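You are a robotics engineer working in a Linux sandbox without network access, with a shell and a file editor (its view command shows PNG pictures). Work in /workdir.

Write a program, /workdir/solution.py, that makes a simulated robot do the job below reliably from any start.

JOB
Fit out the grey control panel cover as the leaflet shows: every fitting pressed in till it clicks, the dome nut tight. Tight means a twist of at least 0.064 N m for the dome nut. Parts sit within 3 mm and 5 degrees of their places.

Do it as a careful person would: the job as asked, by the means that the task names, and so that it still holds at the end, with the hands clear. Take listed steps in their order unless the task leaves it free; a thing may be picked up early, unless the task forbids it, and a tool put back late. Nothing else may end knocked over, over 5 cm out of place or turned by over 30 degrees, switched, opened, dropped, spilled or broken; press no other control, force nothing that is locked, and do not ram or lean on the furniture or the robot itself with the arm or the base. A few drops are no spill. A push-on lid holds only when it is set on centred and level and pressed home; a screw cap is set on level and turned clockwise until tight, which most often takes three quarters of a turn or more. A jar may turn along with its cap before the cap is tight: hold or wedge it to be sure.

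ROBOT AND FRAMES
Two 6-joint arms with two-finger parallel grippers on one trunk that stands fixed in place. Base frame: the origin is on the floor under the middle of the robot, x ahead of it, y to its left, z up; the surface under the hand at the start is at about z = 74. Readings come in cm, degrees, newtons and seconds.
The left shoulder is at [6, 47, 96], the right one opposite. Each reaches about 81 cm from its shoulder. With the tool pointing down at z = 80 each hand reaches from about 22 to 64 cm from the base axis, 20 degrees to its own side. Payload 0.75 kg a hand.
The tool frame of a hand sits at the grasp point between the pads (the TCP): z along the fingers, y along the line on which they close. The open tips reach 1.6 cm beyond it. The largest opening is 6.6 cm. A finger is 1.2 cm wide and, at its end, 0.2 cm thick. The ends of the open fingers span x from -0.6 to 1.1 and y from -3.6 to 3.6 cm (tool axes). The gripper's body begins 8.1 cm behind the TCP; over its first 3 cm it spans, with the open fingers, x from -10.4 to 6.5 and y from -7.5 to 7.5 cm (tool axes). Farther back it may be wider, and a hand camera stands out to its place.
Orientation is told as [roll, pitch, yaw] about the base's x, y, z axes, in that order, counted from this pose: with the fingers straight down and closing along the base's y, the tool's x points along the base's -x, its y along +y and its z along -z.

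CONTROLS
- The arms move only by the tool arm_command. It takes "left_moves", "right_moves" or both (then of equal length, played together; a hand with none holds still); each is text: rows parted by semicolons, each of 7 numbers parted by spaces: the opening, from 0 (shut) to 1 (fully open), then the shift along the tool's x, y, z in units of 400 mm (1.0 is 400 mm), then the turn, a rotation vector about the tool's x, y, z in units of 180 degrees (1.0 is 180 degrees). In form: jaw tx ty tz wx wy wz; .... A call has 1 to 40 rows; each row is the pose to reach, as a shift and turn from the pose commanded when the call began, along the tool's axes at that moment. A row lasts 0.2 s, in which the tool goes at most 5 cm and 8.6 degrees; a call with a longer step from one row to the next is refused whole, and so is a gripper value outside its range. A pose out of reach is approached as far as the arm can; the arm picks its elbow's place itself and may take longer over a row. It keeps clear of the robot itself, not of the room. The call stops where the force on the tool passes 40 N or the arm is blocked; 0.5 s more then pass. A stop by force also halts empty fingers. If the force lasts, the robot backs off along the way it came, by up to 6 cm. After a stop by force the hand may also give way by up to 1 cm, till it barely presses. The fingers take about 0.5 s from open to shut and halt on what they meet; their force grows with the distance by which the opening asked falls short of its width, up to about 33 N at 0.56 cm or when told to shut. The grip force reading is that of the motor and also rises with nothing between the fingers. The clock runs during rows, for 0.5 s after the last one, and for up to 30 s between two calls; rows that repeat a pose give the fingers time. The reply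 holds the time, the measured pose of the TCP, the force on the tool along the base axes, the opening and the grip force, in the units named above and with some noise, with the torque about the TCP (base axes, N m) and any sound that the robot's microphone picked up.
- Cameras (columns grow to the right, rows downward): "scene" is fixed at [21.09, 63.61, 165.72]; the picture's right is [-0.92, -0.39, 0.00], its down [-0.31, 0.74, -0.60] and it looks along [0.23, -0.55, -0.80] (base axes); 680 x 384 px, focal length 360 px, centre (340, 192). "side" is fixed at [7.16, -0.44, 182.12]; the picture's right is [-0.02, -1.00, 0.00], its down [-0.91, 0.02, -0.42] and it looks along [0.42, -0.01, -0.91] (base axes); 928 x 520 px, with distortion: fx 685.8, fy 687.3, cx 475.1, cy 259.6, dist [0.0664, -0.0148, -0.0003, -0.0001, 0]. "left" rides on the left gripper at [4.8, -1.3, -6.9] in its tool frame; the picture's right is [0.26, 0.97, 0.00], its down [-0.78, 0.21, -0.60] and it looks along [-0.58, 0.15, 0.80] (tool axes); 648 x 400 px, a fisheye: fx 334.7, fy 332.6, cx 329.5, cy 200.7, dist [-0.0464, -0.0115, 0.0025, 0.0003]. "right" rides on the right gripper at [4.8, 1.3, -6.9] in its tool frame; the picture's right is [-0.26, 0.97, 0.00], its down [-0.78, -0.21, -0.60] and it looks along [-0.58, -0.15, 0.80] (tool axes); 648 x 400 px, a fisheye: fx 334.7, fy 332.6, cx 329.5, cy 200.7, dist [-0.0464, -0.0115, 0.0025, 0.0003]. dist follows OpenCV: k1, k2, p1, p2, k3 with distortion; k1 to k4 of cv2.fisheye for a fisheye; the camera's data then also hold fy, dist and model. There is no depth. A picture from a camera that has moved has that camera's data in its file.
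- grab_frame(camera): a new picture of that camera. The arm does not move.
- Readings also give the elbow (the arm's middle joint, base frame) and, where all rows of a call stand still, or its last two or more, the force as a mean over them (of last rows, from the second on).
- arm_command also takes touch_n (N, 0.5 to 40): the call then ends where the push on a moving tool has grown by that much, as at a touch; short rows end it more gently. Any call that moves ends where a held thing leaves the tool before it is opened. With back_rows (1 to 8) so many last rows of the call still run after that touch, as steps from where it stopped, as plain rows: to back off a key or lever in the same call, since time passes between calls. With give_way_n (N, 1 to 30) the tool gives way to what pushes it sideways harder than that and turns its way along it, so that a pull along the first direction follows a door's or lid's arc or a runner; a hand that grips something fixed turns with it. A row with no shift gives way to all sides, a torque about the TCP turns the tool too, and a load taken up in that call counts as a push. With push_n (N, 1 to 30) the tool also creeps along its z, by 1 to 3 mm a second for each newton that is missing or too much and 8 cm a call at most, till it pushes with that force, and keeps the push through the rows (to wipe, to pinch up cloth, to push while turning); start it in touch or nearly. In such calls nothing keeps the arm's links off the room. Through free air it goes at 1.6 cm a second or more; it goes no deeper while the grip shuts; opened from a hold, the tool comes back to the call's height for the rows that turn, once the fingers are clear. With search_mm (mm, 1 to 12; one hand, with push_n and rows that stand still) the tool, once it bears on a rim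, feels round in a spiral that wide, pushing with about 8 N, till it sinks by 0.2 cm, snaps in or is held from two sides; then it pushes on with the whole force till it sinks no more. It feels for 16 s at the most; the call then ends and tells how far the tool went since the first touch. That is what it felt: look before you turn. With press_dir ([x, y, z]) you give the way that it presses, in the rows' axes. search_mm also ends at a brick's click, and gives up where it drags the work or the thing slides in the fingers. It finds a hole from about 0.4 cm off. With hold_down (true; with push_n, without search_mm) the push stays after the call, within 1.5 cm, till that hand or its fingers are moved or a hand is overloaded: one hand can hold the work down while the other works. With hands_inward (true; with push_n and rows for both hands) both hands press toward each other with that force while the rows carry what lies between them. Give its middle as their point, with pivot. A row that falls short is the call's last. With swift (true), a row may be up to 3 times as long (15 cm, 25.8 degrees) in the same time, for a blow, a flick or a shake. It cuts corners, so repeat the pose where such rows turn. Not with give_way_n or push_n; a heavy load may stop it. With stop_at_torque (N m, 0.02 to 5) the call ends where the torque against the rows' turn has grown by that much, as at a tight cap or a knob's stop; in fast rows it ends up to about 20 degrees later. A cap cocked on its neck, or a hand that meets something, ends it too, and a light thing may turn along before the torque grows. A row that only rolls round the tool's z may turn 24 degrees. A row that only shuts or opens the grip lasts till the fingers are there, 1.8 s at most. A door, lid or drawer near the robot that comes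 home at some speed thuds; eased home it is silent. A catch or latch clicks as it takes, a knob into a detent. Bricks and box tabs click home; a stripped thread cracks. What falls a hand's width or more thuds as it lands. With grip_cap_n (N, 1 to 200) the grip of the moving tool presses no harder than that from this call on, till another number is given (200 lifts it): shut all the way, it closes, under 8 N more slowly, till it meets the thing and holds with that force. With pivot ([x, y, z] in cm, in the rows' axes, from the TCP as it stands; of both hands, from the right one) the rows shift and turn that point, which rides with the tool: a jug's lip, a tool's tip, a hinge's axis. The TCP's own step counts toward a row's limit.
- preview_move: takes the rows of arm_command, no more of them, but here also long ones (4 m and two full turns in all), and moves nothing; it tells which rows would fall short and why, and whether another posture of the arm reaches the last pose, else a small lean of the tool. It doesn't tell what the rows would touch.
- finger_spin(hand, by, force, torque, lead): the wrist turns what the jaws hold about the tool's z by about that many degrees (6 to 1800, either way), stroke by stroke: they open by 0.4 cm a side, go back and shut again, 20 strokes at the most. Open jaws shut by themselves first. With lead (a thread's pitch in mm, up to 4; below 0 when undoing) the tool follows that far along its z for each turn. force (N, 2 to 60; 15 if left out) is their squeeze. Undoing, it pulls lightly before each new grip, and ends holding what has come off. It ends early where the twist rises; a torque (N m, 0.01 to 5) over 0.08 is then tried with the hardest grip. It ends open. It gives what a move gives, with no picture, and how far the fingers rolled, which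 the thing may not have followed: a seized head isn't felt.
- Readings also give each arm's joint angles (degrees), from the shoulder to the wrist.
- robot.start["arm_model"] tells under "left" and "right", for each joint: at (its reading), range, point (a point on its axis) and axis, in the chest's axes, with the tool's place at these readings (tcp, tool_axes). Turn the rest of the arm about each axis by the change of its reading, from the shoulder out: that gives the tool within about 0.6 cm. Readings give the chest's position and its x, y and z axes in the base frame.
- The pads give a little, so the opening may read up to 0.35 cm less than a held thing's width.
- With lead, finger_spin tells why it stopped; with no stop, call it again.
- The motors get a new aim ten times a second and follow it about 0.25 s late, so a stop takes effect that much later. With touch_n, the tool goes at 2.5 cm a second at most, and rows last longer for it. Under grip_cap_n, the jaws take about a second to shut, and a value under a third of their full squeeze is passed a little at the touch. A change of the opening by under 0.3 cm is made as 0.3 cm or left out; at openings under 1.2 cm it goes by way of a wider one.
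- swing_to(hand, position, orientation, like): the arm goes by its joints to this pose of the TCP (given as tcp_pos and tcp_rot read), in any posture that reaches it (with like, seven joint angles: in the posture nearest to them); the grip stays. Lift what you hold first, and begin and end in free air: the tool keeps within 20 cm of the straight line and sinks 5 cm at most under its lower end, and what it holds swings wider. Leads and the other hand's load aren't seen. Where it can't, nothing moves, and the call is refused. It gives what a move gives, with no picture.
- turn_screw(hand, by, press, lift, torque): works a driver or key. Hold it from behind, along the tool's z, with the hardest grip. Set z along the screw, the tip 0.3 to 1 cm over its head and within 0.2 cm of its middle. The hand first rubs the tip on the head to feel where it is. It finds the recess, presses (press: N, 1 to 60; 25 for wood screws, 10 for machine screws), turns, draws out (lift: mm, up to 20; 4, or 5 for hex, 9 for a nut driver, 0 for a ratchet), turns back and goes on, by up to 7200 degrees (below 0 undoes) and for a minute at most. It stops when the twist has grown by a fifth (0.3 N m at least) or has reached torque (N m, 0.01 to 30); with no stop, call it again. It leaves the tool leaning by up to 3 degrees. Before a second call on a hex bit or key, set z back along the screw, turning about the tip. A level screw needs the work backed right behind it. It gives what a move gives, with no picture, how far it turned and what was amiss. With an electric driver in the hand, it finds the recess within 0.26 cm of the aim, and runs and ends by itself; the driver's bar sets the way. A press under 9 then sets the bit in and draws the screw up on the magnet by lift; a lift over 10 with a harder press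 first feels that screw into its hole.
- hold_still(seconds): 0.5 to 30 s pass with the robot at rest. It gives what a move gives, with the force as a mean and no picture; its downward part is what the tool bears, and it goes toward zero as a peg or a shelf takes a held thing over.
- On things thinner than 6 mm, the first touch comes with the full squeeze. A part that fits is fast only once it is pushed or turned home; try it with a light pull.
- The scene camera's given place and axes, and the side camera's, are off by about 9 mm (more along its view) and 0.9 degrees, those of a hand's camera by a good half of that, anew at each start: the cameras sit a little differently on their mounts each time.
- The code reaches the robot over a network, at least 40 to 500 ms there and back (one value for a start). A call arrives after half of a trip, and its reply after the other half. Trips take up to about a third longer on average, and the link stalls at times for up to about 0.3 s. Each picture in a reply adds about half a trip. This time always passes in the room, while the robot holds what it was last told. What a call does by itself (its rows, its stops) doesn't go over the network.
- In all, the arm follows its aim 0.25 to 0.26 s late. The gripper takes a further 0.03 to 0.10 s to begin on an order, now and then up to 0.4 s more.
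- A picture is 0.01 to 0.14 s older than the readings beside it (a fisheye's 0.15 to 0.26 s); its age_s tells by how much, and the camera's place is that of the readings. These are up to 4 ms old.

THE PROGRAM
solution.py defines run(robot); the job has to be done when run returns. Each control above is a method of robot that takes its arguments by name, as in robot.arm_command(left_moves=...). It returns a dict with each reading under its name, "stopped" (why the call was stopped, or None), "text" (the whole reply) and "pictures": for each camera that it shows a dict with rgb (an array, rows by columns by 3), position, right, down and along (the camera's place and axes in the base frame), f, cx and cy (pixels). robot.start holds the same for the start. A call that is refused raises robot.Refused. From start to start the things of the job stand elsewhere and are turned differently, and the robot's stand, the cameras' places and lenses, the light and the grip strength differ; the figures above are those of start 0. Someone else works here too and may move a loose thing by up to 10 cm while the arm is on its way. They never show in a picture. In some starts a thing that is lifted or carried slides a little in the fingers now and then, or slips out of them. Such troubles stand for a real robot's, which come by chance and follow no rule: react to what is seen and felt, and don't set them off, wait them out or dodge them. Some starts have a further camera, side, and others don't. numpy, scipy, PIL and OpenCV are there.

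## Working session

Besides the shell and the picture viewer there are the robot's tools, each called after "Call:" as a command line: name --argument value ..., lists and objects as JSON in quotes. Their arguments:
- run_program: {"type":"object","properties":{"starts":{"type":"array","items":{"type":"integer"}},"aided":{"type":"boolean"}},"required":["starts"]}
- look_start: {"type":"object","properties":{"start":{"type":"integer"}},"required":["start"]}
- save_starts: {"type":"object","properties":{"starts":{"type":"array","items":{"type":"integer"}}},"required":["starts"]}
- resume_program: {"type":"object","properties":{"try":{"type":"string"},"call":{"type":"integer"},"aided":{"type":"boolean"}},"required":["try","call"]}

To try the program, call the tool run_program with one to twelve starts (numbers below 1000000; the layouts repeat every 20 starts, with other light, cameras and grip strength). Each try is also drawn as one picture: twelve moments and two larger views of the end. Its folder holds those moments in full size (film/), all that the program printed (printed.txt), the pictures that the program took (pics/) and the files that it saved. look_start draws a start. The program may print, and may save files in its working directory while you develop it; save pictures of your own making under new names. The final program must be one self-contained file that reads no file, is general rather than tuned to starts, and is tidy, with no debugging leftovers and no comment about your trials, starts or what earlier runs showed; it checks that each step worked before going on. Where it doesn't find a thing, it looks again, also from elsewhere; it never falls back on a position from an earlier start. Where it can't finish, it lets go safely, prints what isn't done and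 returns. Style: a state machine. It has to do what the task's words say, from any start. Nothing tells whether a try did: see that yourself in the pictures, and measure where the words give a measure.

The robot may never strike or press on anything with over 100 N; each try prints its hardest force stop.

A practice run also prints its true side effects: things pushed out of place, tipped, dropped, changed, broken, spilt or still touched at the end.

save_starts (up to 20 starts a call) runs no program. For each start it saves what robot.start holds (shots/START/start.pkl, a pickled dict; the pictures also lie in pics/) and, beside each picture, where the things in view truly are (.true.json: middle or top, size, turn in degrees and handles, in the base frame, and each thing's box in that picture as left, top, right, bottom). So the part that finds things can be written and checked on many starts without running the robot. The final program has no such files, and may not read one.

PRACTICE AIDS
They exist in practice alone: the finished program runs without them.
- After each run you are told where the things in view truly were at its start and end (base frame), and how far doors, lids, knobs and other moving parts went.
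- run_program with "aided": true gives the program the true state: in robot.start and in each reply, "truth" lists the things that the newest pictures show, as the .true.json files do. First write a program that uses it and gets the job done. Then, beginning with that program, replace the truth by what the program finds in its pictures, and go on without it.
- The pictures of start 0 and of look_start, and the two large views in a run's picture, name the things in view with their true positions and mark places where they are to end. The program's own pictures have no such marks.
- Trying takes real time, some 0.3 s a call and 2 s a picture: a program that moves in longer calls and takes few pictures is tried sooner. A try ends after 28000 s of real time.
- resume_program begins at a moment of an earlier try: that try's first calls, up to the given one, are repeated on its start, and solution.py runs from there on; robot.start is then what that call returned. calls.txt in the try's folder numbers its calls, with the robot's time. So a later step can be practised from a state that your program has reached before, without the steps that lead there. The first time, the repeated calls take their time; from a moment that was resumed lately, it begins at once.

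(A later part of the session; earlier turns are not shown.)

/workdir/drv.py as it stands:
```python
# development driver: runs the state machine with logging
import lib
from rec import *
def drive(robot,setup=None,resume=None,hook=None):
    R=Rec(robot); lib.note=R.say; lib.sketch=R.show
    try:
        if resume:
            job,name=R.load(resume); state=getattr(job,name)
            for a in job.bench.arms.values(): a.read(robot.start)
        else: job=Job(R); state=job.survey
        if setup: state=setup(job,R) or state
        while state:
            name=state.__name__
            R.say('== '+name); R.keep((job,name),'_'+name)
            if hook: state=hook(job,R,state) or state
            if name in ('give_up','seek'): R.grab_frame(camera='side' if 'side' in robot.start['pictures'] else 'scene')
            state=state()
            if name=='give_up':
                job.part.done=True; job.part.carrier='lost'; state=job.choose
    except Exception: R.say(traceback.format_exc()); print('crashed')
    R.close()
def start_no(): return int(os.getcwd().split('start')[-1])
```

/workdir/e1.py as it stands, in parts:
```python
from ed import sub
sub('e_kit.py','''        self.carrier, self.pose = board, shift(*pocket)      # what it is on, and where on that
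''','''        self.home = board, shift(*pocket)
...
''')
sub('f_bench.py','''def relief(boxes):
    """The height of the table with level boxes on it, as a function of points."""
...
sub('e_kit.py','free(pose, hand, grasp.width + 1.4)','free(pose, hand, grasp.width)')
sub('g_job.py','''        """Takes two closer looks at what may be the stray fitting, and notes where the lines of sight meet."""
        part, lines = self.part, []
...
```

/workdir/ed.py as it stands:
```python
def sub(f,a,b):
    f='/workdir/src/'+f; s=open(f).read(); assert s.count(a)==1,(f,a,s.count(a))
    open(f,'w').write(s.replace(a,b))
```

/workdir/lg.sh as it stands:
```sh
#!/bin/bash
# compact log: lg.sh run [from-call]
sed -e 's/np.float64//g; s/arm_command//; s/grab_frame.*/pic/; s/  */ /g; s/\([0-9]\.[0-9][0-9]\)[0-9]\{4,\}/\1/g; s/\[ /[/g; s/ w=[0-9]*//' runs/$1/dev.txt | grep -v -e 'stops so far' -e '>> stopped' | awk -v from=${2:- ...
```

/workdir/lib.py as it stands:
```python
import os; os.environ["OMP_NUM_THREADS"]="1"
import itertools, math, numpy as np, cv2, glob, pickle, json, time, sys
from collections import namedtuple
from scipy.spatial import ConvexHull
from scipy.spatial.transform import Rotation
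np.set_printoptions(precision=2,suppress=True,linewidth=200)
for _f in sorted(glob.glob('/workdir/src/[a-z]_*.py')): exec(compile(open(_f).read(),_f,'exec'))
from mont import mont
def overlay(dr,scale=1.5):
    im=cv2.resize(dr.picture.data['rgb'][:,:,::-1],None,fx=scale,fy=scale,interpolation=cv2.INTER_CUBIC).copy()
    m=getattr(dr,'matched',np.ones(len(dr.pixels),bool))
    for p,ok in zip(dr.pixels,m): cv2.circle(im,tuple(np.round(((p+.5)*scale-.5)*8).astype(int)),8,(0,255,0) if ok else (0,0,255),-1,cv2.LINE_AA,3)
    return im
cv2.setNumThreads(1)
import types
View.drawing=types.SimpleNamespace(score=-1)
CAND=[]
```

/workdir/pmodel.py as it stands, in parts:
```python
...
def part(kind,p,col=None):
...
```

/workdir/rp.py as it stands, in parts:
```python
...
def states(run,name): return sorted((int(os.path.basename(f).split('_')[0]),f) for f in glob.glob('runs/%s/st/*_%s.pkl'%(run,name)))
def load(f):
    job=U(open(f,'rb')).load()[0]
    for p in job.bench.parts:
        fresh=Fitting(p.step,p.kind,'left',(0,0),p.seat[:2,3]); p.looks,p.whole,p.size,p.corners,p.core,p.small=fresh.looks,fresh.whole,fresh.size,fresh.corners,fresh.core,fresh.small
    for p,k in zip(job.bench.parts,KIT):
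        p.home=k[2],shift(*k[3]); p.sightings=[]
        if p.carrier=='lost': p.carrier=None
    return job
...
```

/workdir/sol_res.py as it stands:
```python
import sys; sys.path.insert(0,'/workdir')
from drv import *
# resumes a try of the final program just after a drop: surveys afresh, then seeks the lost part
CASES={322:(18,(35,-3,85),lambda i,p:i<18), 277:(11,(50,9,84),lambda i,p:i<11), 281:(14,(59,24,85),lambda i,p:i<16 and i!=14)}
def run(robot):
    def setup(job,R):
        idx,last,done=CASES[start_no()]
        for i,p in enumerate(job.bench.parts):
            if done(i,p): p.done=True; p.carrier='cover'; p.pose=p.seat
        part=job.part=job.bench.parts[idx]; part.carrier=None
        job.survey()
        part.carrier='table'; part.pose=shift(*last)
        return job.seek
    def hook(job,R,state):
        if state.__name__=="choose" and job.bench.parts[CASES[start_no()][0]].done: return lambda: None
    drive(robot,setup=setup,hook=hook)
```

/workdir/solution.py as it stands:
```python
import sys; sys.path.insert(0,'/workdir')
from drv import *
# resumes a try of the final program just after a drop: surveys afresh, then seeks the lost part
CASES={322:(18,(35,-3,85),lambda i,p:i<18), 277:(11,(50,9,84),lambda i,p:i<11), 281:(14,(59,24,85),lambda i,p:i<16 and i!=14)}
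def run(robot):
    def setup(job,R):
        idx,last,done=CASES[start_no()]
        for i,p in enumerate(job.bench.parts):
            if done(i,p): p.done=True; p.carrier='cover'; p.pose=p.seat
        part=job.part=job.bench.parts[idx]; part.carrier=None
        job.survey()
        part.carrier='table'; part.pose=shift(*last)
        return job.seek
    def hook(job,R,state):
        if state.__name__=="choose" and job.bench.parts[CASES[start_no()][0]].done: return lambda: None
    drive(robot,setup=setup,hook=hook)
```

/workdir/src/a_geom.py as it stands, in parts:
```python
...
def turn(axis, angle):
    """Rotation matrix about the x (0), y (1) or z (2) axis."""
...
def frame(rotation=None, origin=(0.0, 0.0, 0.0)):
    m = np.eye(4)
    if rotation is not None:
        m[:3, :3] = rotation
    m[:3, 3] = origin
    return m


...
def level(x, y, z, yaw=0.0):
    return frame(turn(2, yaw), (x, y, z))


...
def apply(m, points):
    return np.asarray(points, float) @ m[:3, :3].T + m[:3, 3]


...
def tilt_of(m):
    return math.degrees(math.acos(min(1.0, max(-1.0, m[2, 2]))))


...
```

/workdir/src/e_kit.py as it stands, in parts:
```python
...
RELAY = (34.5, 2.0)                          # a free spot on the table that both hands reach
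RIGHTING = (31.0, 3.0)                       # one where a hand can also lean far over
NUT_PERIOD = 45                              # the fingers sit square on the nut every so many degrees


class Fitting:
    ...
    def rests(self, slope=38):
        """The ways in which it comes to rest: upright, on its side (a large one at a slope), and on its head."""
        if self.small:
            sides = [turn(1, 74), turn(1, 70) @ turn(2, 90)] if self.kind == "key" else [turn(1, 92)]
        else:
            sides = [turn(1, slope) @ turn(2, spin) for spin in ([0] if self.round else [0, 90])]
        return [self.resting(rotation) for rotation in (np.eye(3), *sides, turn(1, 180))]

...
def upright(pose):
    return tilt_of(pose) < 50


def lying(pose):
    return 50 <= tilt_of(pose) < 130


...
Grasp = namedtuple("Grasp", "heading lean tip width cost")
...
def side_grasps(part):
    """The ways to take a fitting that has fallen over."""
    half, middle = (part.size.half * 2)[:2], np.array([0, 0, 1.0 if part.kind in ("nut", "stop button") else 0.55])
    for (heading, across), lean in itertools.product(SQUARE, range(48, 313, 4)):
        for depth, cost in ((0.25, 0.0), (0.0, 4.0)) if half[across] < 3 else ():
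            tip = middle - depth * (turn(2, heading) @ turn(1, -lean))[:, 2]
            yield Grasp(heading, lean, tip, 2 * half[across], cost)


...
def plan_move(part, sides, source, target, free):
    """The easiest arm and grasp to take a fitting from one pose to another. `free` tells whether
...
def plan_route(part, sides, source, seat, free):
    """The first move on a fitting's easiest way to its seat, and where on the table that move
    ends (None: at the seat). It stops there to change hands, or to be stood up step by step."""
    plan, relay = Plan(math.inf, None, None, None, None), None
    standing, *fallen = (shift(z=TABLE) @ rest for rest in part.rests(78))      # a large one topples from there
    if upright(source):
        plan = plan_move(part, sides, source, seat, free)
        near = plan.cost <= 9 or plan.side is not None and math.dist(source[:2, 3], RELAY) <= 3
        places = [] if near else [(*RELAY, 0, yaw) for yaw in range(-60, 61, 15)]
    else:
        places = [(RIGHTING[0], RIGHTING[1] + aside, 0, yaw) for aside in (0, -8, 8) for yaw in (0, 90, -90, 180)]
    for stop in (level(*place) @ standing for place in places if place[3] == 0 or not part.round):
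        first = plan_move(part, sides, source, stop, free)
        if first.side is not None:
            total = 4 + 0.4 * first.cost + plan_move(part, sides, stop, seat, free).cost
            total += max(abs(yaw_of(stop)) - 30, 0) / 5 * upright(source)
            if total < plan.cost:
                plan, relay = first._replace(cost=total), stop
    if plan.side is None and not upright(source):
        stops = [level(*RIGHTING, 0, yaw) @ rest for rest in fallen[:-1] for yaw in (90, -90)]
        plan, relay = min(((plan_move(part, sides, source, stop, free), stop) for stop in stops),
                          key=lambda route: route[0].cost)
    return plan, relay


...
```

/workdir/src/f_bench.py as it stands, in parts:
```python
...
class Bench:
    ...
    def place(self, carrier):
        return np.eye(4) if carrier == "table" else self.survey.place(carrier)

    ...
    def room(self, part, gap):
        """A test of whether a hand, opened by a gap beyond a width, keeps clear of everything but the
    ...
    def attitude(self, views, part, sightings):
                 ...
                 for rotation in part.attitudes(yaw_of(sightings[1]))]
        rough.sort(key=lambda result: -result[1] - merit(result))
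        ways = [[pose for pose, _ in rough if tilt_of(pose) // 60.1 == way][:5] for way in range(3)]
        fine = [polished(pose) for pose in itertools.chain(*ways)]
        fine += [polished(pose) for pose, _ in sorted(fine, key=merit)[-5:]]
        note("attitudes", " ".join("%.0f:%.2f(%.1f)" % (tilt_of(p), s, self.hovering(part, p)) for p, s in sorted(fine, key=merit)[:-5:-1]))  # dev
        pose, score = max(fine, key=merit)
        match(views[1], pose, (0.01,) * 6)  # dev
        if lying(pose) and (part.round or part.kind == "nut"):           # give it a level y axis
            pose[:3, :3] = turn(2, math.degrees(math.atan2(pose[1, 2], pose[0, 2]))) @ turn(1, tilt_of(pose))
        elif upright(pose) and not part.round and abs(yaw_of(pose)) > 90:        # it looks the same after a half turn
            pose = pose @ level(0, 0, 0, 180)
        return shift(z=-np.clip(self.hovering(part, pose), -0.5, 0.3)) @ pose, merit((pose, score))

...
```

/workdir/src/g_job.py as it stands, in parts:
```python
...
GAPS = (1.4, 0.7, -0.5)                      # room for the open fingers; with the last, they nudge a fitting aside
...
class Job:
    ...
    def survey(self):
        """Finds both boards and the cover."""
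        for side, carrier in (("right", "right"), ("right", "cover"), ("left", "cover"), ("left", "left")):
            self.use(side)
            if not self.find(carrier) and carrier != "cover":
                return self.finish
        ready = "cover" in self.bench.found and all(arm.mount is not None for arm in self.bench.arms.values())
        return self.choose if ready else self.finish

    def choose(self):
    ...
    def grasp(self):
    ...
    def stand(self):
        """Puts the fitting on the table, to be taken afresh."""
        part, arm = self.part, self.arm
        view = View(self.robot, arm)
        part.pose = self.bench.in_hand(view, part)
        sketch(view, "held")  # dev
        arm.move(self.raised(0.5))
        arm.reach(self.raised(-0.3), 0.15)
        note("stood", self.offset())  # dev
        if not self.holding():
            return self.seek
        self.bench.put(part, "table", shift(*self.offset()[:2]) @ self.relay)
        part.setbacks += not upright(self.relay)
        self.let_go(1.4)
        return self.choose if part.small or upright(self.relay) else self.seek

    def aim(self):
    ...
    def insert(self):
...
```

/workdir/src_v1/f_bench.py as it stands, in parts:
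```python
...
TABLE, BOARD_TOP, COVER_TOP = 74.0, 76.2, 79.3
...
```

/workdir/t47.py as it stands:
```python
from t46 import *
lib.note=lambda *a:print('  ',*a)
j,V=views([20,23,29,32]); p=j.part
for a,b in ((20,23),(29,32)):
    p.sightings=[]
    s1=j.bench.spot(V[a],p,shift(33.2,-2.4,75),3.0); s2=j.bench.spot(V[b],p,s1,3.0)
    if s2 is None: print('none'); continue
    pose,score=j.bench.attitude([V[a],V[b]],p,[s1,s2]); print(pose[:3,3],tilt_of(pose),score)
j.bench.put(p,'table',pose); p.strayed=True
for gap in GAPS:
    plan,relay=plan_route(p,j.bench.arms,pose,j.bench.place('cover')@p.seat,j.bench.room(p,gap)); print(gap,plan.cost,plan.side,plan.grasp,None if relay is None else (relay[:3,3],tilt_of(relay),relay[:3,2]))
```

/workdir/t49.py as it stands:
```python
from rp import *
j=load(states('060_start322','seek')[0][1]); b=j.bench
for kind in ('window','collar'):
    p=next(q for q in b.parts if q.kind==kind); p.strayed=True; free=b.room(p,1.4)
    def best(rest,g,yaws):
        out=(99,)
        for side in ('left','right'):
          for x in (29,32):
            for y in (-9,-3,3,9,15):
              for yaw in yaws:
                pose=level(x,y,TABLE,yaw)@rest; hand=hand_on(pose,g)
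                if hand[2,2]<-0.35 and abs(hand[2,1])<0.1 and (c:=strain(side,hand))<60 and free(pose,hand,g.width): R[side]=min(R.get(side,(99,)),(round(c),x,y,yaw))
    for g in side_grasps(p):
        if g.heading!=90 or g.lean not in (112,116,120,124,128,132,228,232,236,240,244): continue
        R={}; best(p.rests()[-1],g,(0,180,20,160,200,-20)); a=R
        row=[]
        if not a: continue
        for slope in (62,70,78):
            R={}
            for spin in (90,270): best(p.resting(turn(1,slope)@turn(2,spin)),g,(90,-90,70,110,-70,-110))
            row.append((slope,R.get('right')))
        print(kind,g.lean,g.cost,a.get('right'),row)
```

```bash
cd /workdir && python3 - <<'EOF'
from ed import sub
sub('e_kit.py','''RIGHTING = (31.0, 3.0)                       # one where a hand can also lean far over
''','''RIGHTING = (31.0, 3.0)                       # one where a hand can also lean far over
FLIPPING = (29.5, 12.0)                      # one where the right hand can lean far the other way
''')
sub('e_kit.py','''part.rests(78))      # a large one topples from there''','''part.rests(74))      # a large one then stands on edge''')
sub('e_kit.py','''    if plan.side is None and not upright(source):
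        stops = [level(*RIGHTING, 0, yaw) @ rest for rest in fallen[:-1] for yaw in (90, -90)]
        plan, relay = min(((plan_move(part, sides, source, stop, free), stop) for stop in stops),
                          key=lambda route: route[0].cost)
    return plan, relay
''','''    on_side = [level(*RIGHTING, 0, yaw) @ rest for rest in fallen[:-1] for yaw in (90, -90)]
    on_head = [level(*FLIPPING, 0, yaw) @ fallen[-1] for yaw in (0, 180)]
    for stops in (on_side, on_head) if math.dist(source[:2, 3], FLIPPING) > 1.5 else (on_side,):
        if plan.side is None and not upright(source):
            plan, relay = min(((plan_move(part, sides, source, stop, free), stop) for stop in stops),
                              key=lambda route: route[0].cost)
    return plan, relay
''')
sub('g_job.py','''        return self.choose if part.small or upright(self.relay) else self.seek
''','''        return self.choose
''')
EOF
cat > t50.py <<'EOF'
from rp import *
j=load(states('060_start322','seek')[0][1]); b=j.bench
def route(kind,pose):
    p=next(q for q in b.parts if q.kind==kind); p.strayed=True; out=[]; old=p.carrier; p.carrier='table'
    pose=pose@p.rests()[-1]
    for step in range(5):
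        for gap in GAPS:
            plan,relay=plan_route(p,b.arms,pose,b.place('cover')@p.seat,b.room(p,gap))
            if plan.side: break
        if plan.side is None: out.append('none'); break
        out.append('%s c%.0f lean%d g%.1f>%s'%(plan.side[0],plan.cost,plan.grasp.lean,gap,'seat' if relay is None else 'T%.0f@%.0f,%.0f'%(tilt_of(relay),*relay[:2,3])))
        if relay is None: break
        pose=relay
    p.carrier=old
    return kind,out
import multiprocessing as mp
C=[('window',level(33,-2.4,74,20)),('grille',level(61.4,-24.5,76.2,0)),('grille',level(49,28,76.2,0)),('bezel',level(33,5,74,60)),('collar',level(33,5,74)),('rivet',level(56.9,-16.2,74))]
for r in mp.Pool(2).starmap(route,C,1): print(*r)
EOF
time python3 t50.py
```

```text
window ['l c0 lean176 g1.4>T180@30,12', 'none']
grille ['r c7 lean200 g1.4>T180@30,12', 'none']
grille ['l c0 lean180 g1.4>T180@30,12', 'none']
bezel ['l c0 lean180 g1.4>T180@30,12', 'none']
collar ['l c0 lean180 g1.4>T180@30,12', 'none']
rivet ['none']
real	1m38.932s
user	2m55.271s
sys	0m0.064s
```

```bash
cd /workdir && python3 - <<'EOF'
from ed import sub
sub('e_kit.py','''        for depth, cost in ((0.25, 0.0), (0.0, 4.0)) if half[across] < 3 else ():
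            tip = middle - depth * (turn(2, heading) @ turn(1, -lean))[:, 2]
            yield Grasp(heading, lean, tip, 2 * half[across], cost)
''','''        to_hand = (turn(2, heading) @ turn(1, -lean))[:, 2]
        near_end = to_hand * (1, 1, 0) * (0.0 if part.small or part.round else 0.6 * half[1 - across])
        for depth, cost in ((0.25, 0.0), (0.0, 4.0)) if half[across] < 3 else ():
            yield Grasp(heading, lean, middle + near_end - depth * to_hand, 2 * half[across], cost)
''')
EOF
sed -i 's/for slope in (62,70,78)/for slope in (66,70,74)/; s/for x in (29,32)/for x in (29.5,31)/; s/for y in (-9,-3,3,9,15)/for y in (3,12)/; s/(.window.,.collar.)/("window","grille","bezel")/; s/(0,180,20,160,200,-20)/(0,180)/; s/(90,-90,70,110,-70,-110)/(90,-90)/' t49.py; python3 t49.py
```

```text
window 128 4.0 (9, 29.5, 12, 0) [(66, None), (70, (12, 31, 12, 90)), (74, (10, 29.5, 12, 90))]
window 132 4.0 (8, 29.5, 12, 0) [(66, None), (70, None), (74, (12, 31, 12, 90))]
grille 128 4.0 (9, 29.5, 12, 0) [(66, None), (70, None), (74, (10, 29.5, 12, 90))]
grille 132 4.0 (8, 29.5, 12, 0) [(66, None), (70, None), (74, None)]
bezel 128 4.0 (9, 29.5, 12, 0) [(66, None), (70, (11, 29.5, 12, 90)), (74, (10, 29.5, 12, 90))]
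bezel 132 4.0 (8, 29.5, 12, 0) [(66, None), (70, None), (74, (11, 29.5, 12, 90))]
```

```bash
cd /workdir && python3 - <<'EOF'
from ed import sub
sub('e_kit.py','''    on_side = [level(*RIGHTING, 0, yaw) @ rest for rest in fallen[:-1] for yaw in (90, -90)]
''','''    spot = RIGHTING if part.small else FLIPPING
    on_side = [level(*spot, 0, yaw) @ rest for rest in fallen[:-1] for yaw in (90, -90)]
''')
sub('e_kit.py','''FLIPPING = (29.5, 12.0)                      # one where the right hand can lean far the other way
''','''FLIPPING = (29.5, 12.0)                      # and one where it leans far enough to turn a large fitting over
''')
EOF
sed -i "s/,('rivet',level(56.9,-16.2,74))//; s/,('grille',level(49,28,76.2,0))//" t50.py; time python3 t50.py
```

```text
window ['l c0 lean176 g1.4>T180@30,12', 'r c25 lean128 g1.4>T74@30,12', 'l c23 lean312 g1.4>T0@31,-5', 'l c14 lean25 g1.4>seat']
grille ['r c28 lean128 g1.4>T74@30,12', 'l c14 lean312 g1.4>T0@31,-5', 'l c4 lean-15 g1.4>seat']
bezel ['l c0 lean180 g1.4>T180@30,12', 'r c25 lean128 g1.4>T74@30,12', 'l c19 lean312 g1.4>T0@31,-5', 'l c9 lean-20 g1.4>seat']
collar ['l c0 lean180 g1.4>T180@30,12', 'none']
real	1m44.087s
user	1m54.586s
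sys	0m0.090s
```

Call:
resume_program --try "059_start322" --call 520 --aided false

```text
start 322: the program ran to its end; ended at 1187 s after 63 calls; force stops 0; side effects: none; picture: runs/061_start322/film.png
truly, at the start (base frame, cm): stop collar middle [54.1, -33.5, 76.2], turned -91.0 degrees; display bezel middle [55.1, 43.2, 76.2], turned -88.0 degrees; vent grille middle [55.5, 32.7, 76.2], turned -88.0 degrees; vent grille middle [62.2, -21.4, 76.2], turned -91.0 degrees; lamp lens middle [55.3, -19.8, 76.4], turned -91.0 degrees; lamp lens middle [48.5, 31.0, 76.4], turned -88.0 degrees; lamp lens middle [48.3, 36.5, 76.4], turned -88.0 degrees; push key middle [43.2, 31.8, 76.2], turned -88.0 degrees; push key middle [49.9, -20.8, 76.2], turned -91.0 degrees; rubber grommet middle [48.0, 43.5, 76.2], turned -88.0 degrees; rubber grommet middle [55.2, -25.8, 76.2], turned -91.0 degrees; cable gland middle [42.5, 38.3, 76.5], turned -88.0 degrees; push rivet middle [38.2, 31.1, 76.0], turned -88.0 degrees; push rivet middle [37.8, 36.1, 76.0], turned -88.0 degrees; push rivet middle [45.0, -20.2, 76.0], turned -91.0 degrees; push rivet middle [44.9, -25.2, 76.0], turned -91.0 degrees
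truly, at the end (base frame, cm): stop collar middle [48.2, -4.0, 79.2], turned -82.0 degrees; display bezel middle [58.8, 5.0, 79.2], turned -90.0 degrees; vent grille middle [58.8, 14.5, 79.2], turned -90.0 degrees; vent grille middle [58.8, -4.5, 79.2], turned -91.0 degrees; lamp lens middle [52.8, 9.5, 79.4], turned -39.0 degrees; lamp lens middle [52.8, 5.0, 79.4], turned -110.0 degrees; lamp lens middle [52.8, 0.5, 79.4], turned -100.0 degrees; push key middle [47.2, 7.6, 79.2], turned -90.0 degrees; push key middle [47.2, 2.3, 79.2], turned -90.0 degrees; rubber grommet middle [53.4, 18.5, 79.3], turned -95.0 degrees; rubber grommet middle [53.4, -8.5, 79.3], turned -78.0 degrees; cable gland middle [48.2, 14.0, 79.5], turned -90.0 degrees; push rivet middle [61.2, 19.8, 79.1], turned -91.0 degrees; push rivet middle [45.6, 19.8, 79.1], turned -100.0 degrees; push rivet middle [61.2, -9.8, 79.1], turned -79.0 degrees; push rivet middle [45.6, -9.8, 79.1], turned -80.0 degrees
The window isn't where it was; looking for it.
The window won't go in as it is held; taking it afresh.
```

```bash
cd /workdir && W=170 ./lg.sh 061_start322 15 | grep -v -E '^#.*pic|spot \[|^#.*rows [12] ' | head -70 | cut -c1-150; python3 - <<'EOF'
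import cv2,glob,numpy as np
F=sorted(glob.glob('runs/061_start322/ov/*.jpg'))[4:]
T=[]
for f in F[:12]:
    im=cv2.resize(cv2.imread(f),(324,200),interpolation=cv2.INTER_AREA); cv2.putText(im,f.split('/')[-1][:-4],(5,16),0,0.5,(0,255,255),1); T.append(im)
T+=[T[0]*0]*(-len(T)%4)
cv2.imwrite('v/a.png',np.vstack([np.hstack(T[i:i+4]) for i in range(0,len(T),4)]))
EOF
```

```text
#15 t=1069.5 l rows 17 p[31.16, 2.72, 93.24] F[0.75, -1.66, 4.02] w6.60 g0
#18 t=1083.1 l rows 8 p[30.45, 0.64, 87.09] F[0.94, -1.71, 4.03] w6.60 g0
#21 t=1089.4 l rows 9 p[37.21, 4.74, 87.15] F[1.66, -2.61, 3.97] w6.60 g0
 attitudes 6:0.85(0.1) 6:0.84(0.1) 6:0.84(0.1) 6:0.83(0.1)
 RESULT stray [34.38 2.42 75.53] tilt 6 score 0.84 moved [-0.22 0.48 1.02]
 == choose
 PLAN window left 22.1 Grasp(heading=90, lean=-30, tip=(0, 2.4, 0.44), width=4.2, cost=1.92) 1.4
 == approach
#24 t=1114.0 l rows 23 p[35.43, 4.98, 79.22] F[1.9, -1.5, 3.88] w5.60 g0
 part 0.75 off [0.04 -0.02 0. 0.01 -0.01 -0.02]
 miss [-0.04 0.21 -0.13 0.03 -0.13 -0.07]
#27 t=1116.8 l rows 3 p[35.57, 4.68, 77.69] F[-5.2, 7.6, 4.5] w5.60 g0
 down [-0.03 0. -0.07]
 == grasp
 opening 4.12 for 4.2
 slip [0.05 0.07 -0.09 -0.15 0.05 -0.31]
 == carry
#30 t=1125.8 l rows 26 p[58.01, 7.55, 84.05] F[21.41, -12.16, 0.59] w4.12 g34
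 == aim
 held 0.64 [-0.06 0.02 -0.04 -0.51 -0.76 0.12]
 held 0.86 [-0.06 0.02 -0.12 -2.29 -0.03 1.54]
 cover 0.73 surprise 2.1
 vs survey [0.1 -0.02 0.06 -0.07 0. -0.22] change [-0.19 0.16 0.15]
 == set_aside
 == carry
#33 t=1134.1 l rows 29 p[35.24, 4.36, 79.6] F[0.01, 0.26, 3.21] w4.12 g33
 == stand
 held 0.86 [0. 0. -0.01 -0.35 0.38 0.24]
#36 t=1136.8 l rows 3 p[35.29, 4.57, 78.06] F[-2.7, 1.9, 4.1] w4.12 g33
#37 t=1139.2 l rows 8 p[35.48, 4.41, 77.63] F[-6.7, 7.5, 8.2] w4.12 g33
 stood [0.37 -0.15 0.27 -0.54 -0.33 0.14]
#40 t=1143.5 l rows 5 p[35.6, 4.48, 80.94] F[0.6, -1.3, -7.1] w5.52 g0
 == choose
 PLAN window left 21.2 Grasp(heading=90, lean=-30, tip=(0, 2.4, 0.44), width=4.2, cost=1.92) 1.4
 == approach
#41 t=1147.3 l rows 15 p[35.49, 4.45, 79.43] F[1.06, -0.93, 3.88] w5.52 g0
 part 1.00 off [0.09 -0.22 0. 0.01 0. 0.58]
 miss [-0. 0.26 0.02 0.12 0.01 -0.4 ]
#45 t=1151.3 l rows 3 p[35.47, 4.21, 77.64] F[-5.1, 5.9, 5.6] w5.52 g0
 down [-0.03 -0.05 -0. ]
 == grasp
 opening 4.08 for 4.2
 slip [0.06 -0.08 -0.06 0.1 0.25 0.07]
 == carry
#47 t=1159.5 l rows 28 p[58.6, 7.35, 85.27] F[5.05, -3.25, 2.79] w4.08 g33
 == aim
 held 0.85 [-0.01 -0. -0.05 0.14 -0.05 0.11]
 cover 0.72 surprise 1.8
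 vs survey [0.12 -0.04 0.03 -0.06 0.06 -0.17] change [-0.21 0.12 0.03]
#50 t=1162.5 l rows 3 p[58.76, 7.2, 84.95] F[3.7, -2.2, 2.6] w4.08 g33
 == insert
#51 t=1166.1 l rows 14 p[58.65, 7.31, 82.85] F[3.2, -4.0, 2.6] w4.08 g33
 peck [0. 0.] landed [-0.04 0.18 0.16 1.07 -0.1 0.44] depth 1.19 Fz 3
 == press
#52 t=1167.6 l rows 4 p[58.68, 7.35, 82.66] F[-0.1, -0.6, 2.9] w4.08 g33
 home [-0.04 0.16 0.04 -0.1 -0.02 0.15] [-0.1 -0.6 2.9]
 == release
#55 t=1171.9 l rows 5 p[58.47, 7.47, 85.41] F[8.1, -4.3, -6.4] w5.08 g0
 RESULT window False 1 []
 == push
 PUSH left 4.5 Grasp(heading=140, lean=-35, tip=array([0.38, -0.32, 0.99]), width=1.6, cost=0.0)
#56 t=1176.4 l rows 18 p[58.06, 4.35, 85.11] F[2.77, -2.3, 3.6] w1.60 g0
#57 t=1177.8 l rows 3 p[58.17, 4.29, 84.22] F[-12.3, 10.3, 1.8] w1.60 g0
 above [-0.04 -0.07 0.71]
#58 t=1179.5 l rows 5 p[58.4, 4.26, 83.9] F[6.5, -5.1, 8.7] w1.60 g0
 on [0.21 -0.11 0.39] [6.5 -5.1 8.7]
#59 t=1181.0 l rows 4 p[58.2, 4.39, 83.82] F[-1.9, 1.1, 16.3] w1.60 g0
 force 12 [58.58 4.89 81.49] [-1.9 1.1 16.3]
#60 t=1182.6 l rows 4 p[58.16, 4.39, 83.77] F[3.6, -3.0, 22.8] w1.60 g0
 force 18 [58.54 4.9 81.44] [3.6 -3. 22.8]
```

View /workdir/v/a.png

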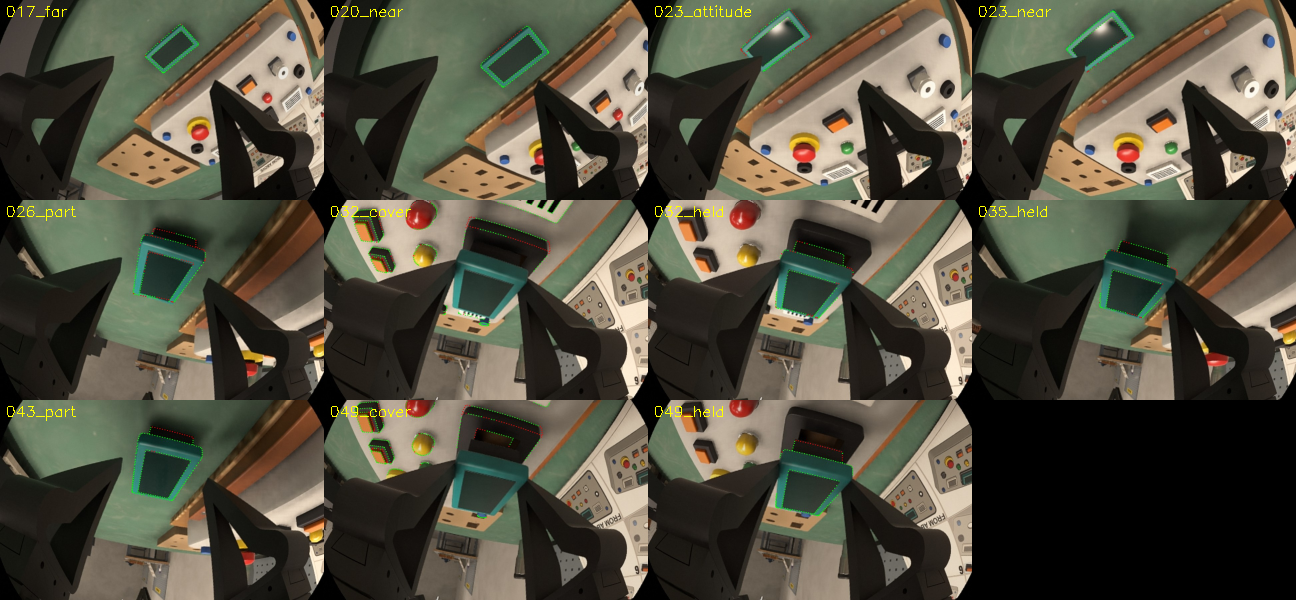

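```bash
cd /workdir && python3 - <<'EOF'
from ed import sub
sub('f_bench.py','''        if lying(pose) and (part.round or part.kind == "nut"):           # give it a level y axis
''','''        if abs(pose[2, 2]) > 0.98 and pose[2, 3] < BOARD_TOP - 0.3:      # on the bare table, nearly flat means flat
            flat = Rotation.align_vectors([(0, 0, pose[2, 2])], [pose[:3, 2]])[0].as_matrix() @ pose[:3, :3]
            pose = frame(flat, apply(pose, part.core) - flat @ part.core)
        if lying(pose) and (part.round or part.kind == "nut"):           # give it a level y axis
''')
EOF
sed -i '/^j.bench.put/,$d' t47.py; python3 t47.py; cp sol_res.py solution.py
```

```text
   spot [33.12 -2.39 75.  ] 180 0.41 0.94 0.99
   spot [33.17 -2.91 74.28] 177 0.38 0.65 0.69
   attitudes 176:0.77(-0.1) 176:0.73(-0.1) 175:0.68(0.0) 173:0.62(0.1)
[33.   -2.44 75.  ] 179.99999680547154 0.7143017928290625
   spot [33.17 -2.38 75.  ] 180 0.43 0.96 1.02
   attitudes 171:0.66(-0.1) 169:0.53(-0.0) 167:0.45(0.1) 167:0.42(0.0)
[32.96 -2.3  75.17] 179.99999599544665 0.5591337389621054
```

Call:
resume_program --try "060_start322" --call 520 --aided false

```text
start 322: the program ran to its end; ended at 1175 s after 50 calls; force stops 0; side effects: none; picture: runs/062_start322/film.png
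truly, at the start (base frame, cm): stop collar middle [54.1, -33.5, 76.2], turned -91.0 degrees; display bezel middle [55.1, 43.2, 76.2], turned -88.0 degrees; vent grille middle [55.5, 32.7, 76.2], turned -88.0 degrees; vent grille middle [62.2, -21.4, 76.2], turned -91.0 degrees; lamp lens middle [55.3, -19.8, 76.4], turned -91.0 degrees; lamp lens middle [48.5, 31.0, 76.4], turned -88.0 degrees; lamp lens middle [48.3, 36.5, 76.4], turned -88.0 degrees; push key middle [43.2, 31.8, 76.2], turned -88.0 degrees; push key middle [49.9, -20.8, 76.2], turned -91.0 degrees; rubber grommet middle [48.0, 43.5, 76.2], turned -88.0 degrees; rubber grommet middle [55.2, -25.8, 76.2], turned -91.0 degrees; cable gland middle [42.5, 38.3, 76.5], turned -88.0 degrees; push rivet middle [38.2, 31.1, 76.0], turned -88.0 degrees; push rivet middle [37.8, 36.1, 76.0], turned -88.0 degrees; push rivet middle [45.0, -20.2, 76.0], turned -91.0 degrees; push rivet middle [44.9, -25.2, 76.0], turned -91.0 degrees
truly, at the end (base frame, cm): stop collar middle [48.1, -4.0, 79.2], turned -82.0 degrees; display bezel middle [58.7, 5.0, 79.2], turned -90.0 degrees; vent grille middle [58.8, 14.5, 79.2], turned -90.0 degrees; vent grille middle [58.7, -4.5, 79.2], turned -91.0 degrees; lamp lens middle [52.8, 9.5, 79.4], turned -39.0 degrees; lamp lens middle [52.7, 5.0, 79.4], turned -110.0 degrees; lamp lens middle [52.7, 0.5, 79.4], turned -100.0 degrees; push key middle [47.2, 7.6, 79.2], turned -90.0 degrees; push key middle [47.1, 2.4, 79.2], turned -91.0 degrees; rubber grommet middle [53.4, 18.5, 79.3], turned -95.0 degrees; rubber grommet middle [53.3, -8.5, 79.3], turned -78.0 degrees; cable gland middle [48.2, 14.0, 79.5], turned -90.0 degrees; push rivet middle [61.2, 19.8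, 79.1], turned -91.0 degrees; push rivet middle [45.6, 19.8, 79.1], turned -100.0 degrees; push rivet middle [61.1, -9.8, 79.1], turned -79.0 degrees; push rivet middle [45.5, -9.8, 79.1], turned -80.0 degrees
The window isn't where it was; looking for it.
```

```bash
cd /workdir && grep -E "RESULT|PLAN" runs/062_start322/dev.txt | sed 's/np.float64//g' | cut -c1-150; head -3 runs/062_start322/calls.txt; sed -n 518,524p runs/062_start322/calls.txt; echo; sed -n 518,524p runs/060_start322/calls.txt; W=170 ./lg.sh 058_start340 226 240 | grep -v 'spot \[' | cut -c1-140; ls runs/058_start340/st | sed -n '1,200p' | awk -F_ '$1>=226 && $1<=240'
```

```text
    RESULT seek window table [35. -3. 85.]
    RESULT stray [34.4   2.42 75.36] tilt 0 score 0.83 moved [-0.15  0.43  0.87]
    PLAN window left 21.0 Grasp(heading=90, lean=-30, tip=(0, 2.4, 0.44999999999999996), width=4.2, cost=1.92)  1.4
    RESULT window False 5 []
    RESULT pushed window True
1 3.9 s arm_command
2 7.0 s arm_command
3 8.0 s arm_command
518 1025.7 s arm_command
519 1027.1 s arm_command
520 1034.7 s arm_command
521 1042.2 s arm_command
522 1043.2 s arm_command
523 1043.4 s grab_frame
524 1047.1 s arm_command

518 1025.7 s arm_command
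519 1027.1 s arm_command
520 1033.1 s arm_command
521 1039.9 s arm_command
522 1040.8 s arm_command
523 1041.1 s grab_frame
524 1045.6 s arm_command
#226 t=603.2 r rows 3 p[58.87, -28.01, 77.63] F[2.2, 1.4, 4.1] w6.58 g0
 down [-0.01 0.02 0.02]
 == grasp
#227 t=604.4 {'grip_cap_n': 200} r rows 2 p[58.87, -28.0, 77.64] F[0.73, -0.33, 3.98] w5.48 g33
 opening 5.48 for 5.6
 slip [0. 0.03 0.03 0.08 -0.01 -0.23]
 == carry
#228 t=608.4 r rows 17 p[57.47, -7.25, 86.09] F[-13.6, -15.0, 0.6] w6.28 g0
 RESULT DROP grille [58.37 -5.39 84.79] row 14
 == seek
#229 t=608.4 pic
 RESULT seek grille hand [58.37 -5.39 84.79]
#230 t=616.3 r rows 36 p[49.32, -13.4, 93.51] F[3.54, 3.14, 4.51] w6.58 g0
#231 t=617.1 r rows 1 p[49.31, -13.41, 93.49] F[1.74, 1.44, 4.24] w6.58 g0
#232 t=617.1 pic
#233 t=628.6 r rows 13 p[61.06, -29.69, 87.06] F[2.89, 0.76, 3.78] w6.58 g0
#234 t=629.4 r rows 1 p[61.05, -29.69, 87.03] F[2.96, 0.98, 4.21] w6.58 g0
#235 t=629.4 pic
#236 t=634.3 r rows 9 p[57.29, -22.29, 86.9] F[-1.05, -0.59, 2.34] w6.58 g0
#237 t=635.1 r rows 1 p[57.29, -22.29, 86.88] F[-3.66, -1.99, 2.45] w6.58 g0
#238 t=635.1 pic
 attitudes 175:1.11(0.0) 175:1.11(-0.1) 177:1.11(-0.1) 176:1.09(-0.1)
 RESULT stray [62.06 -23.42 77.26] tilt 175 score 1.06 moved [-0.03 0.01 0.03]
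 RESULT truth choose [62.06 -23.42 77.26] [(1.3, [61.4, -24.5, 77.2], 180)]
 == choose
 PLAN grille None inf None relay -0.5
 == seek
#239 t=635.1 pic
 RESULT seek grille table [62.06 -23.42 77.26]
#240 t=654.2 r rows 10 p[54.17, -27.65, 94.0] F[7.42, 3.02, 3.65] w6.58 g0
226_grasp.pkl
227_carry.pkl
228_seek.pkl
238_choose.pkl
238_seek.pkl
```

```bash
cd /workdir && cat > sol_res2.py <<'EOF'
import sys; sys.path.insert(0,'/workdir')
from drv import *
CASES={340:'058_start340/st/228_seek.pkl'}
def run(robot):
    def hook(job,R,state):
        if state.__name__=="choose" and job.part.done: return lambda: None
    drive(robot,resume='/workdir/runs/'+CASES[start_no()],hook=hook)
EOF
cp sol_res2.py solution.py
```

```text
(no output)
```

Call:
resume_program --try "058_start340" --call 228 --aided false

```text
start 340: the program ran to its end; ended at 780 s after 55 calls; force stops 0; side effects: none; picture: runs/063_start340/film.png
truly, at the start (base frame, cm): stop collar middle [51.7, -39.3, 76.2], turned -89.0 degrees; display bezel middle [58.4, 46.4, 76.2], turned -90.0 degrees; vent grille middle [58.3, 35.9, 76.2], turned -90.0 degrees; vent grille middle [59.4, -26.9, 76.2], turned -89.0 degrees; lamp lens middle [52.3, -25.6, 76.4], turned -89.0 degrees; lamp lens middle [51.3, 34.5, 76.4], turned -90.0 degrees; lamp lens middle [51.4, 40.0, 76.4], turned -90.0 degrees; push key middle [46.0, 35.5, 76.2], turned -90.0 degrees; push key middle [47.1, -26.8, 76.2], turned -89.0 degrees; rubber grommet middle [51.4, 47.0, 76.2], turned -90.0 degrees; rubber grommet middle [52.5, -31.6, 76.2], turned -89.0 degrees; cable gland middle [45.7, 42.0, 76.5], turned -90.0 degrees; push rivet middle [41.0, 35.1, 76.0], turned -90.0 degrees; push rivet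 middle [40.9, 40.1, 76.0], turned -90.0 degrees; push rivet middle [42.0, -26.4, 76.0], turned -89.0 degrees; push rivet middle [42.2, -31.4, 76.0], turned -89.0 degrees
truly, at the end (base frame, cm): stop collar middle [51.7, -39.3, 76.2], turned -89.0 degrees; display bezel middle [58.4, 46.4, 76.2], turned -90.0 degrees; vent grille middle [58.3, 35.9, 76.2], turned -90.0 degrees; vent grille middle [29.7, 9.1, 75.0], turned 88.0 degrees; lamp lens middle [52.4, -25.6, 76.4], turned -89.0 degrees; lamp lens middle [51.3, 34.5, 76.4], turned -90.0 degrees; lamp lens middle [51.4, 40.0, 76.4], turned -90.0 degrees; push key middle [46.0, 35.5, 76.2], turned -90.0 degrees; push key middle [47.1, -26.7, 76.2], turned -89.0 degrees; rubber grommet middle [51.4, 47.0, 76.2], turned -90.0 degrees; rubber grommet middle [52.5, -31.6, 76.2], turned -89.0 degrees; cable gland middle [45.7, 42.0, 76.5], turned -90.0 degrees; push rivet middle [77.4, 23.7, 74.7], turned -136.0 degrees; push rivet middle [45.5, 19.9, 79.1], turned -119.0 degrees; push rivet middle [56.9, -20.7, 75.1], turned -155.0 degrees; push rivet middle [45.4, -9.7, 79.1], turned -65.0 degrees
The grille isn't in the hand; looking for it.
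The grille isn't where it was; looking for it.
crashed
```

```bash
cd /workdir && W=170 ./lg.sh 063_start340 229 | grep -v -E '^#.*pic|spot \[|^#.*rows 1 ' | cut -c1-140 | tail -75
```

```text
 == grasp
#243 t=670.9 {'grip_cap_n': 200} r rows 2 p[61.48, -25.87, 78.2] F[-10.3, -2.93, 2.78] w3.90 g33
 opening 3.9 for 4.0
 slip [-0.07 -0.08 -0.03 0.21 -0.24 0.21]
 == carry
#244 t=678.6 r rows 35 p[29.94, 9.31, 76.7] F[0.25, 1.68, 3.12] w3.90 g33
 == stand
 held 0.38 [0.06 -0.03 0.07 0.15 2.07 0.04]
 held 0.40 [0.04 -0.03 0.09 0.42 3.43 0.32]
#247 t=680.9 r rows 3 p[30.26, 9.41, 76.47] F[-9.4, -17.7, 3.3] w3.90 g33
#248 t=683.1 r rows 8 p[30.43, 9.63, 76.2] F[-2.4, -3.3, 9.0] w3.90 g33
 stood [0.3 0.22 0.37 0.74 -0.44 0.09]
#249 t=684.1 r rows 2 p[30.5, 9.58, 76.17] F[-5.0, -7.7, -0.9] w3.90 g33
#250 t=685.7 r rows 2 p[30.5, 9.56, 76.18] F[1.34, 2.21, -0.07] w5.30 g0
#251 t=687.3 r rows 5 p[30.59, 9.42, 79.14] F[0.0, 0.0, -6.6] w5.30 g0
 == choose
 PLAN grille right 24.6 Grasp(heading=90, lean=128, tip=array([-0. , -1.32, 0.55]), width=4.0, cost=4.0) relay 1.4
 == approach
#252 t=698.5 r rows 40 p[27.61, 11.35, 87.36] F[9.7, 15.6, -3.4] w5.30 g0
#253 t=704.9 r rows 29 p[30.66, 9.46, 78.59] F[-5.45, -8.57, 5.81] w5.30 g0
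 part 0.58 off [-0.24 0.55 -0. 0. -0. -1.66]
 miss [-0.01 -0.55 0.4 0.2 -0.11 -1.85]
#256 t=707.1 r rows 3 p[30.6, 10.02, 77.58] F[-6.9, -9.9, 4.9] w5.30 g0
#257 t=708.3 r rows 3 p[30.84, 10.25, 76.67] F[-6.9, -11.5, 9.2] w5.30 g0
#258 t=709.3 r rows 2 p[30.85, 10.25, 76.66] F[1.0, 0.2, 8.1] w5.32 g1
#259 t=710.3 r rows 2 p[30.85, 10.24, 76.66] F[2.0, -0.3, 9.0] w5.32 g1
 down [0.13 0.23 0.44]
 == grasp
#260 t=711.5 {'grip_cap_n': 200} r rows 2 p[30.8, 10.27, 76.67] F[0.83, -1.63, 9.87] w3.88 g33
 opening 3.88 for 4.0
 slip [0.51 0.08 0.07 -0.32 0.64 -0.35]
 == carry
#261 t=720.1 r rows 40 p[30.03, 9.69, 85.9] F[6.4, 11.8, -6.7] w3.88 g34
#262 t=724.3 r rows 18 p[29.97, 9.76, 79.94] F[-4.82, -8.68, 5.4] w3.88 g33
 == stand
 held 0.58 [-0.36 0.01 -0.05 0.05 0.85 -0.08]
 held 0.65 [-0.14 0.03 -0.55 0.48 2.67 0.06]
#265 t=726.5 r rows 2 p[30.16, 10.09, 79.55] F[-4.7, -8.4, 4.3] w3.88 g33
#266 t=728.3 r rows 6 p[30.15, 10.41, 79.27] F[-4.3, -10.3, 8.9] w3.88 g33
 stood [0.07 0.13 0.05 0.36 -0.03 -0.09]
#267 t=729.3 r rows 2 p[30.15, 10.46, 79.24] F[4.5, 7.2, -2.9] w3.88 g33
#268 t=730.5 r rows 2 p[30.14, 10.44, 79.22] F[2.76, 4.8, -2.61] w5.28 g0
#269 t=732.1 r rows 5 p[30.12, 10.26, 81.8] F[5.4, 9.3, -8.2] w5.28 g0
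 == choose
 PLAN grille left 40.0 Grasp(heading=90, lean=312, tip=array([0. , 1.06, 0.38]), width=4.0, cost=0.0) relay 1.4
#270 t=740.4 r rows 31 p[39.4, -36.52, 91.36] F[2.67, 0.58, 4.02] w5.28 g0
 == approach
#271 t=747.6 l rows 33 p[30.49, 13.12, 81.46] F[1.14, -0.78, 3.72] w5.42 g0
 part 0.03 off [-0.13 0.38 -1.32 0. 3.44 0.99]
 == seek
 RESULT seek grille table [29.57 12.13 76.66]
#275 t=756.6 l rows 36 p[24.98, 17.3, 93.55] F[0.93, -1.01, 4.7] w6.60 g0
#278 t=771.9 l rows 10 p[24.88, 7.84, 87.35] F[0.78, -1.28, 4.4] w6.60 g0
#281 t=779.3 l rows 9 p[31.81, 12.3, 87.19] F[1.66, -1.79, 3.87] w6.60 g0
 attitudes 1:0.91(0.1) 1:0.91(0.1) 1:0.91(0.1) 1:0.91(0.1)
 RESULT stray [29.65 9.48 75. ] tilt 0 score 0.91 moved [-0.01 0.08 0. ]
 == choose
 Traceback (most recent call last):
 File "/workdir/drv.py", line 17, in drive
 state=state()
 File "/workdir/src/g_job.py", line 269, in choose
 self.plan, self.relay = plan_route(part, bench.arms, source, seat, bench.room(part, self.gap))
 ~~~~~~~~~~^^^^^^^^^^^^^^^^^^^^^^^^^^^^^^^^^^^^^^^^^^^^^^^^^^^^^^^^^^^^
 File "/workdir/src/e_kit.py", line 177, in plan_route
 plan = plan_move(part, sides, source, seat, free)
 File "/workdir/src/e_kit.py", line 161, in plan_move
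 starts = holds(side, grasp, source, turns(part, source) if part.round else [np.eye(4)])
 File "/workdir/src/e_kit.py", line 155, in holds
 if hand[2, 2] < -0.5 and (cost := strain(side, hand)) < 30 and free(pose, hand, grasp.width)]
 ~~~~~~^^^^^^^^^^^^
 File "/workdir/src/e_kit.py", line 130, in strain
 lean = math.degrees(math.acos(-pose[2, 2]))
 ~~~~~~~~~^^^^^^^^^^^^^
ValueError: math domain error
```

```bash
cd /workdir && python3 - <<'EOF'
from ed import sub
sub('e_kit.py','''    lean = math.degrees(math.acos(-pose[2, 2]))
''','''    lean = 180 - tilt_of(pose)
''')
EOF
grep -n -E "acos|asin|math\.sqrt|math\.log|linalg\.(solve|inv)|ConvexHull" src/*.py | cut -c1-190; ls runs/063_start340/st | tail -2; sed -i "s#058_start340/st/228_seek.pkl#063_start340/st/281_choose.pkl#" sol_res2.py; cp sol_res2.py solution.py; tail -3 runs/063_start340/calls.txt
```

```text
src/a_geom.py:54:    return math.degrees(math.acos(min(1.0, max(-1.0, m[2, 2]))))
src/a_geom.py:73:    return np.linalg.solve(sum(across), sum(m @ a for m, (a, _) in zip(across, lines)))
src/a_geom.py:99:    bend = math.acos(np.clip((distance ** 2 - UPPER_ARM ** 2 - FOREARM ** 2) / (2 * UPPER_ARM * FOREARM), -1, 0.995))
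src/a_geom.py:100:    rise = math.asin(wrist[2] / distance) + math.atan2(FOREARM * math.sin(bend), UPPER_ARM + FOREARM * math.cos(bend))
src/a_geom.py:103:    return np.r_[arm, np.degrees([math.atan2(m[1, 0], -m[2, 0]), math.acos(np.clip(m[0, 0], -1, 1)),
src/b_model.py:66:    hull = ConvexHull(points)
src/c_vision.py:167:            total += np.exp(-apart / 3.0).sum() / math.sqrt(len(seen) + 10)
src/c_vision.py:168:            weight += len(seen) / math.sqrt(len(seen) + 10)
src/c_vision.py:282:            twist = np.linalg.solve(normal_matrix, (jacobian.T * w) @ offset / 4.0 - weight @ prior)
src/c_vision.py:304:    return motion, np.linalg.inv(information), drawing
src/c_vision.py:321:        lit = math.log(sum(COLOURS[patch.colour])) + 0.6 * ("side" in patch.colour)
src/c_vision.py:379:            weights = np.array([1 / math.sqrt(a.sum() + 20) for a in areas])
src/d_arms.py:62:        return math.sqrt(mismatch @ np.linalg.solve(total, mismatch))
src/d_arms.py:69:            gain = self.covariance @ slope.T @ np.linalg.inv(total)
src/d_arms.py:190:            bend = np.linalg.solve(tip_jacobian(self.side, self.joints)[:2, 3:5], miss)
273_seek.pkl
283_choose.pkl
281 779.3 s arm_command
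282 780.1 s arm_command
283 780.2 s grab_frame
```

```bash
cd /workdir && sed -i "s#281_choose#283_choose#" sol_res2.py; cp sol_res2.py solution.py
```

```text
(no output)
```

Call:
resume_program --try "063_start340" --call 283 --aided false

```text
start 340: the program ran to its end; ended at 854 s after 42 calls; force stops 0; side effects: none; picture: runs/064_start340/film.png
truly, at the start (base frame, cm): stop collar middle [51.7, -39.3, 76.2], turned -89.0 degrees; display bezel middle [58.4, 46.4, 76.2], turned -90.0 degrees; vent grille middle [58.3, 35.9, 76.2], turned -90.0 degrees; vent grille middle [59.4, -26.9, 76.2], turned -89.0 degrees; lamp lens middle [52.3, -25.6, 76.4], turned -89.0 degrees; lamp lens middle [51.3, 34.5, 76.4], turned -90.0 degrees; lamp lens middle [51.4, 40.0, 76.4], turned -90.0 degrees; push key middle [46.0, 35.5, 76.2], turned -90.0 degrees; push key middle [47.1, -26.8, 76.2], turned -89.0 degrees; rubber grommet middle [51.4, 47.0, 76.2], turned -90.0 degrees; rubber grommet middle [52.5, -31.6, 76.2], turned -89.0 degrees; cable gland middle [45.7, 42.0, 76.5], turned -90.0 degrees; push rivet middle [41.0, 35.1, 76.0], turned -90.0 degrees; push rivet middle [40.9, 40.1, 76.0], turned -90.0 degrees; push rivet middle [42.0, -26.4, 76.0], turned -89.0 degrees; push rivet middle [42.2, -31.4, 76.0], turned -89.0 degrees
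truly, at the end (base frame, cm): stop collar middle [51.7, -39.3, 76.2], turned -89.0 degrees; display bezel middle [58.4, 46.4, 76.2], turned -90.0 degrees; vent grille middle [58.3, 35.9, 76.2], turned -90.0 degrees; vent grille middle [58.7, -4.5, 79.2], turned 90.0 degrees; lamp lens middle [52.4, -25.6, 76.4], turned -89.0 degrees; lamp lens middle [51.3, 34.5, 76.4], turned -90.0 degrees; lamp lens middle [51.4, 40.0, 76.4], turned -90.0 degrees; push key middle [46.0, 35.5, 76.2], turned -90.0 degrees; push key middle [47.1, -26.7, 76.2], turned -89.0 degrees; rubber grommet middle [51.4, 47.0, 76.2], turned -90.0 degrees; rubber grommet middle [52.5, -31.6, 76.2], turned -89.0 degrees; cable gland middle [45.7, 42.0, 76.5], turned -90.0 degrees; push rivet middle [77.4, 23.7, 74.7], turned -136.0 degrees; push rivet middle [45.6, 19.8, 79.1], turned -119.0 degrees; push rivet middle [56.9, -20.7, 75.1], turned -155.0 degrees; push rivet middle [45.5, -9.8, 79.1], turned -65.0 degrees
```

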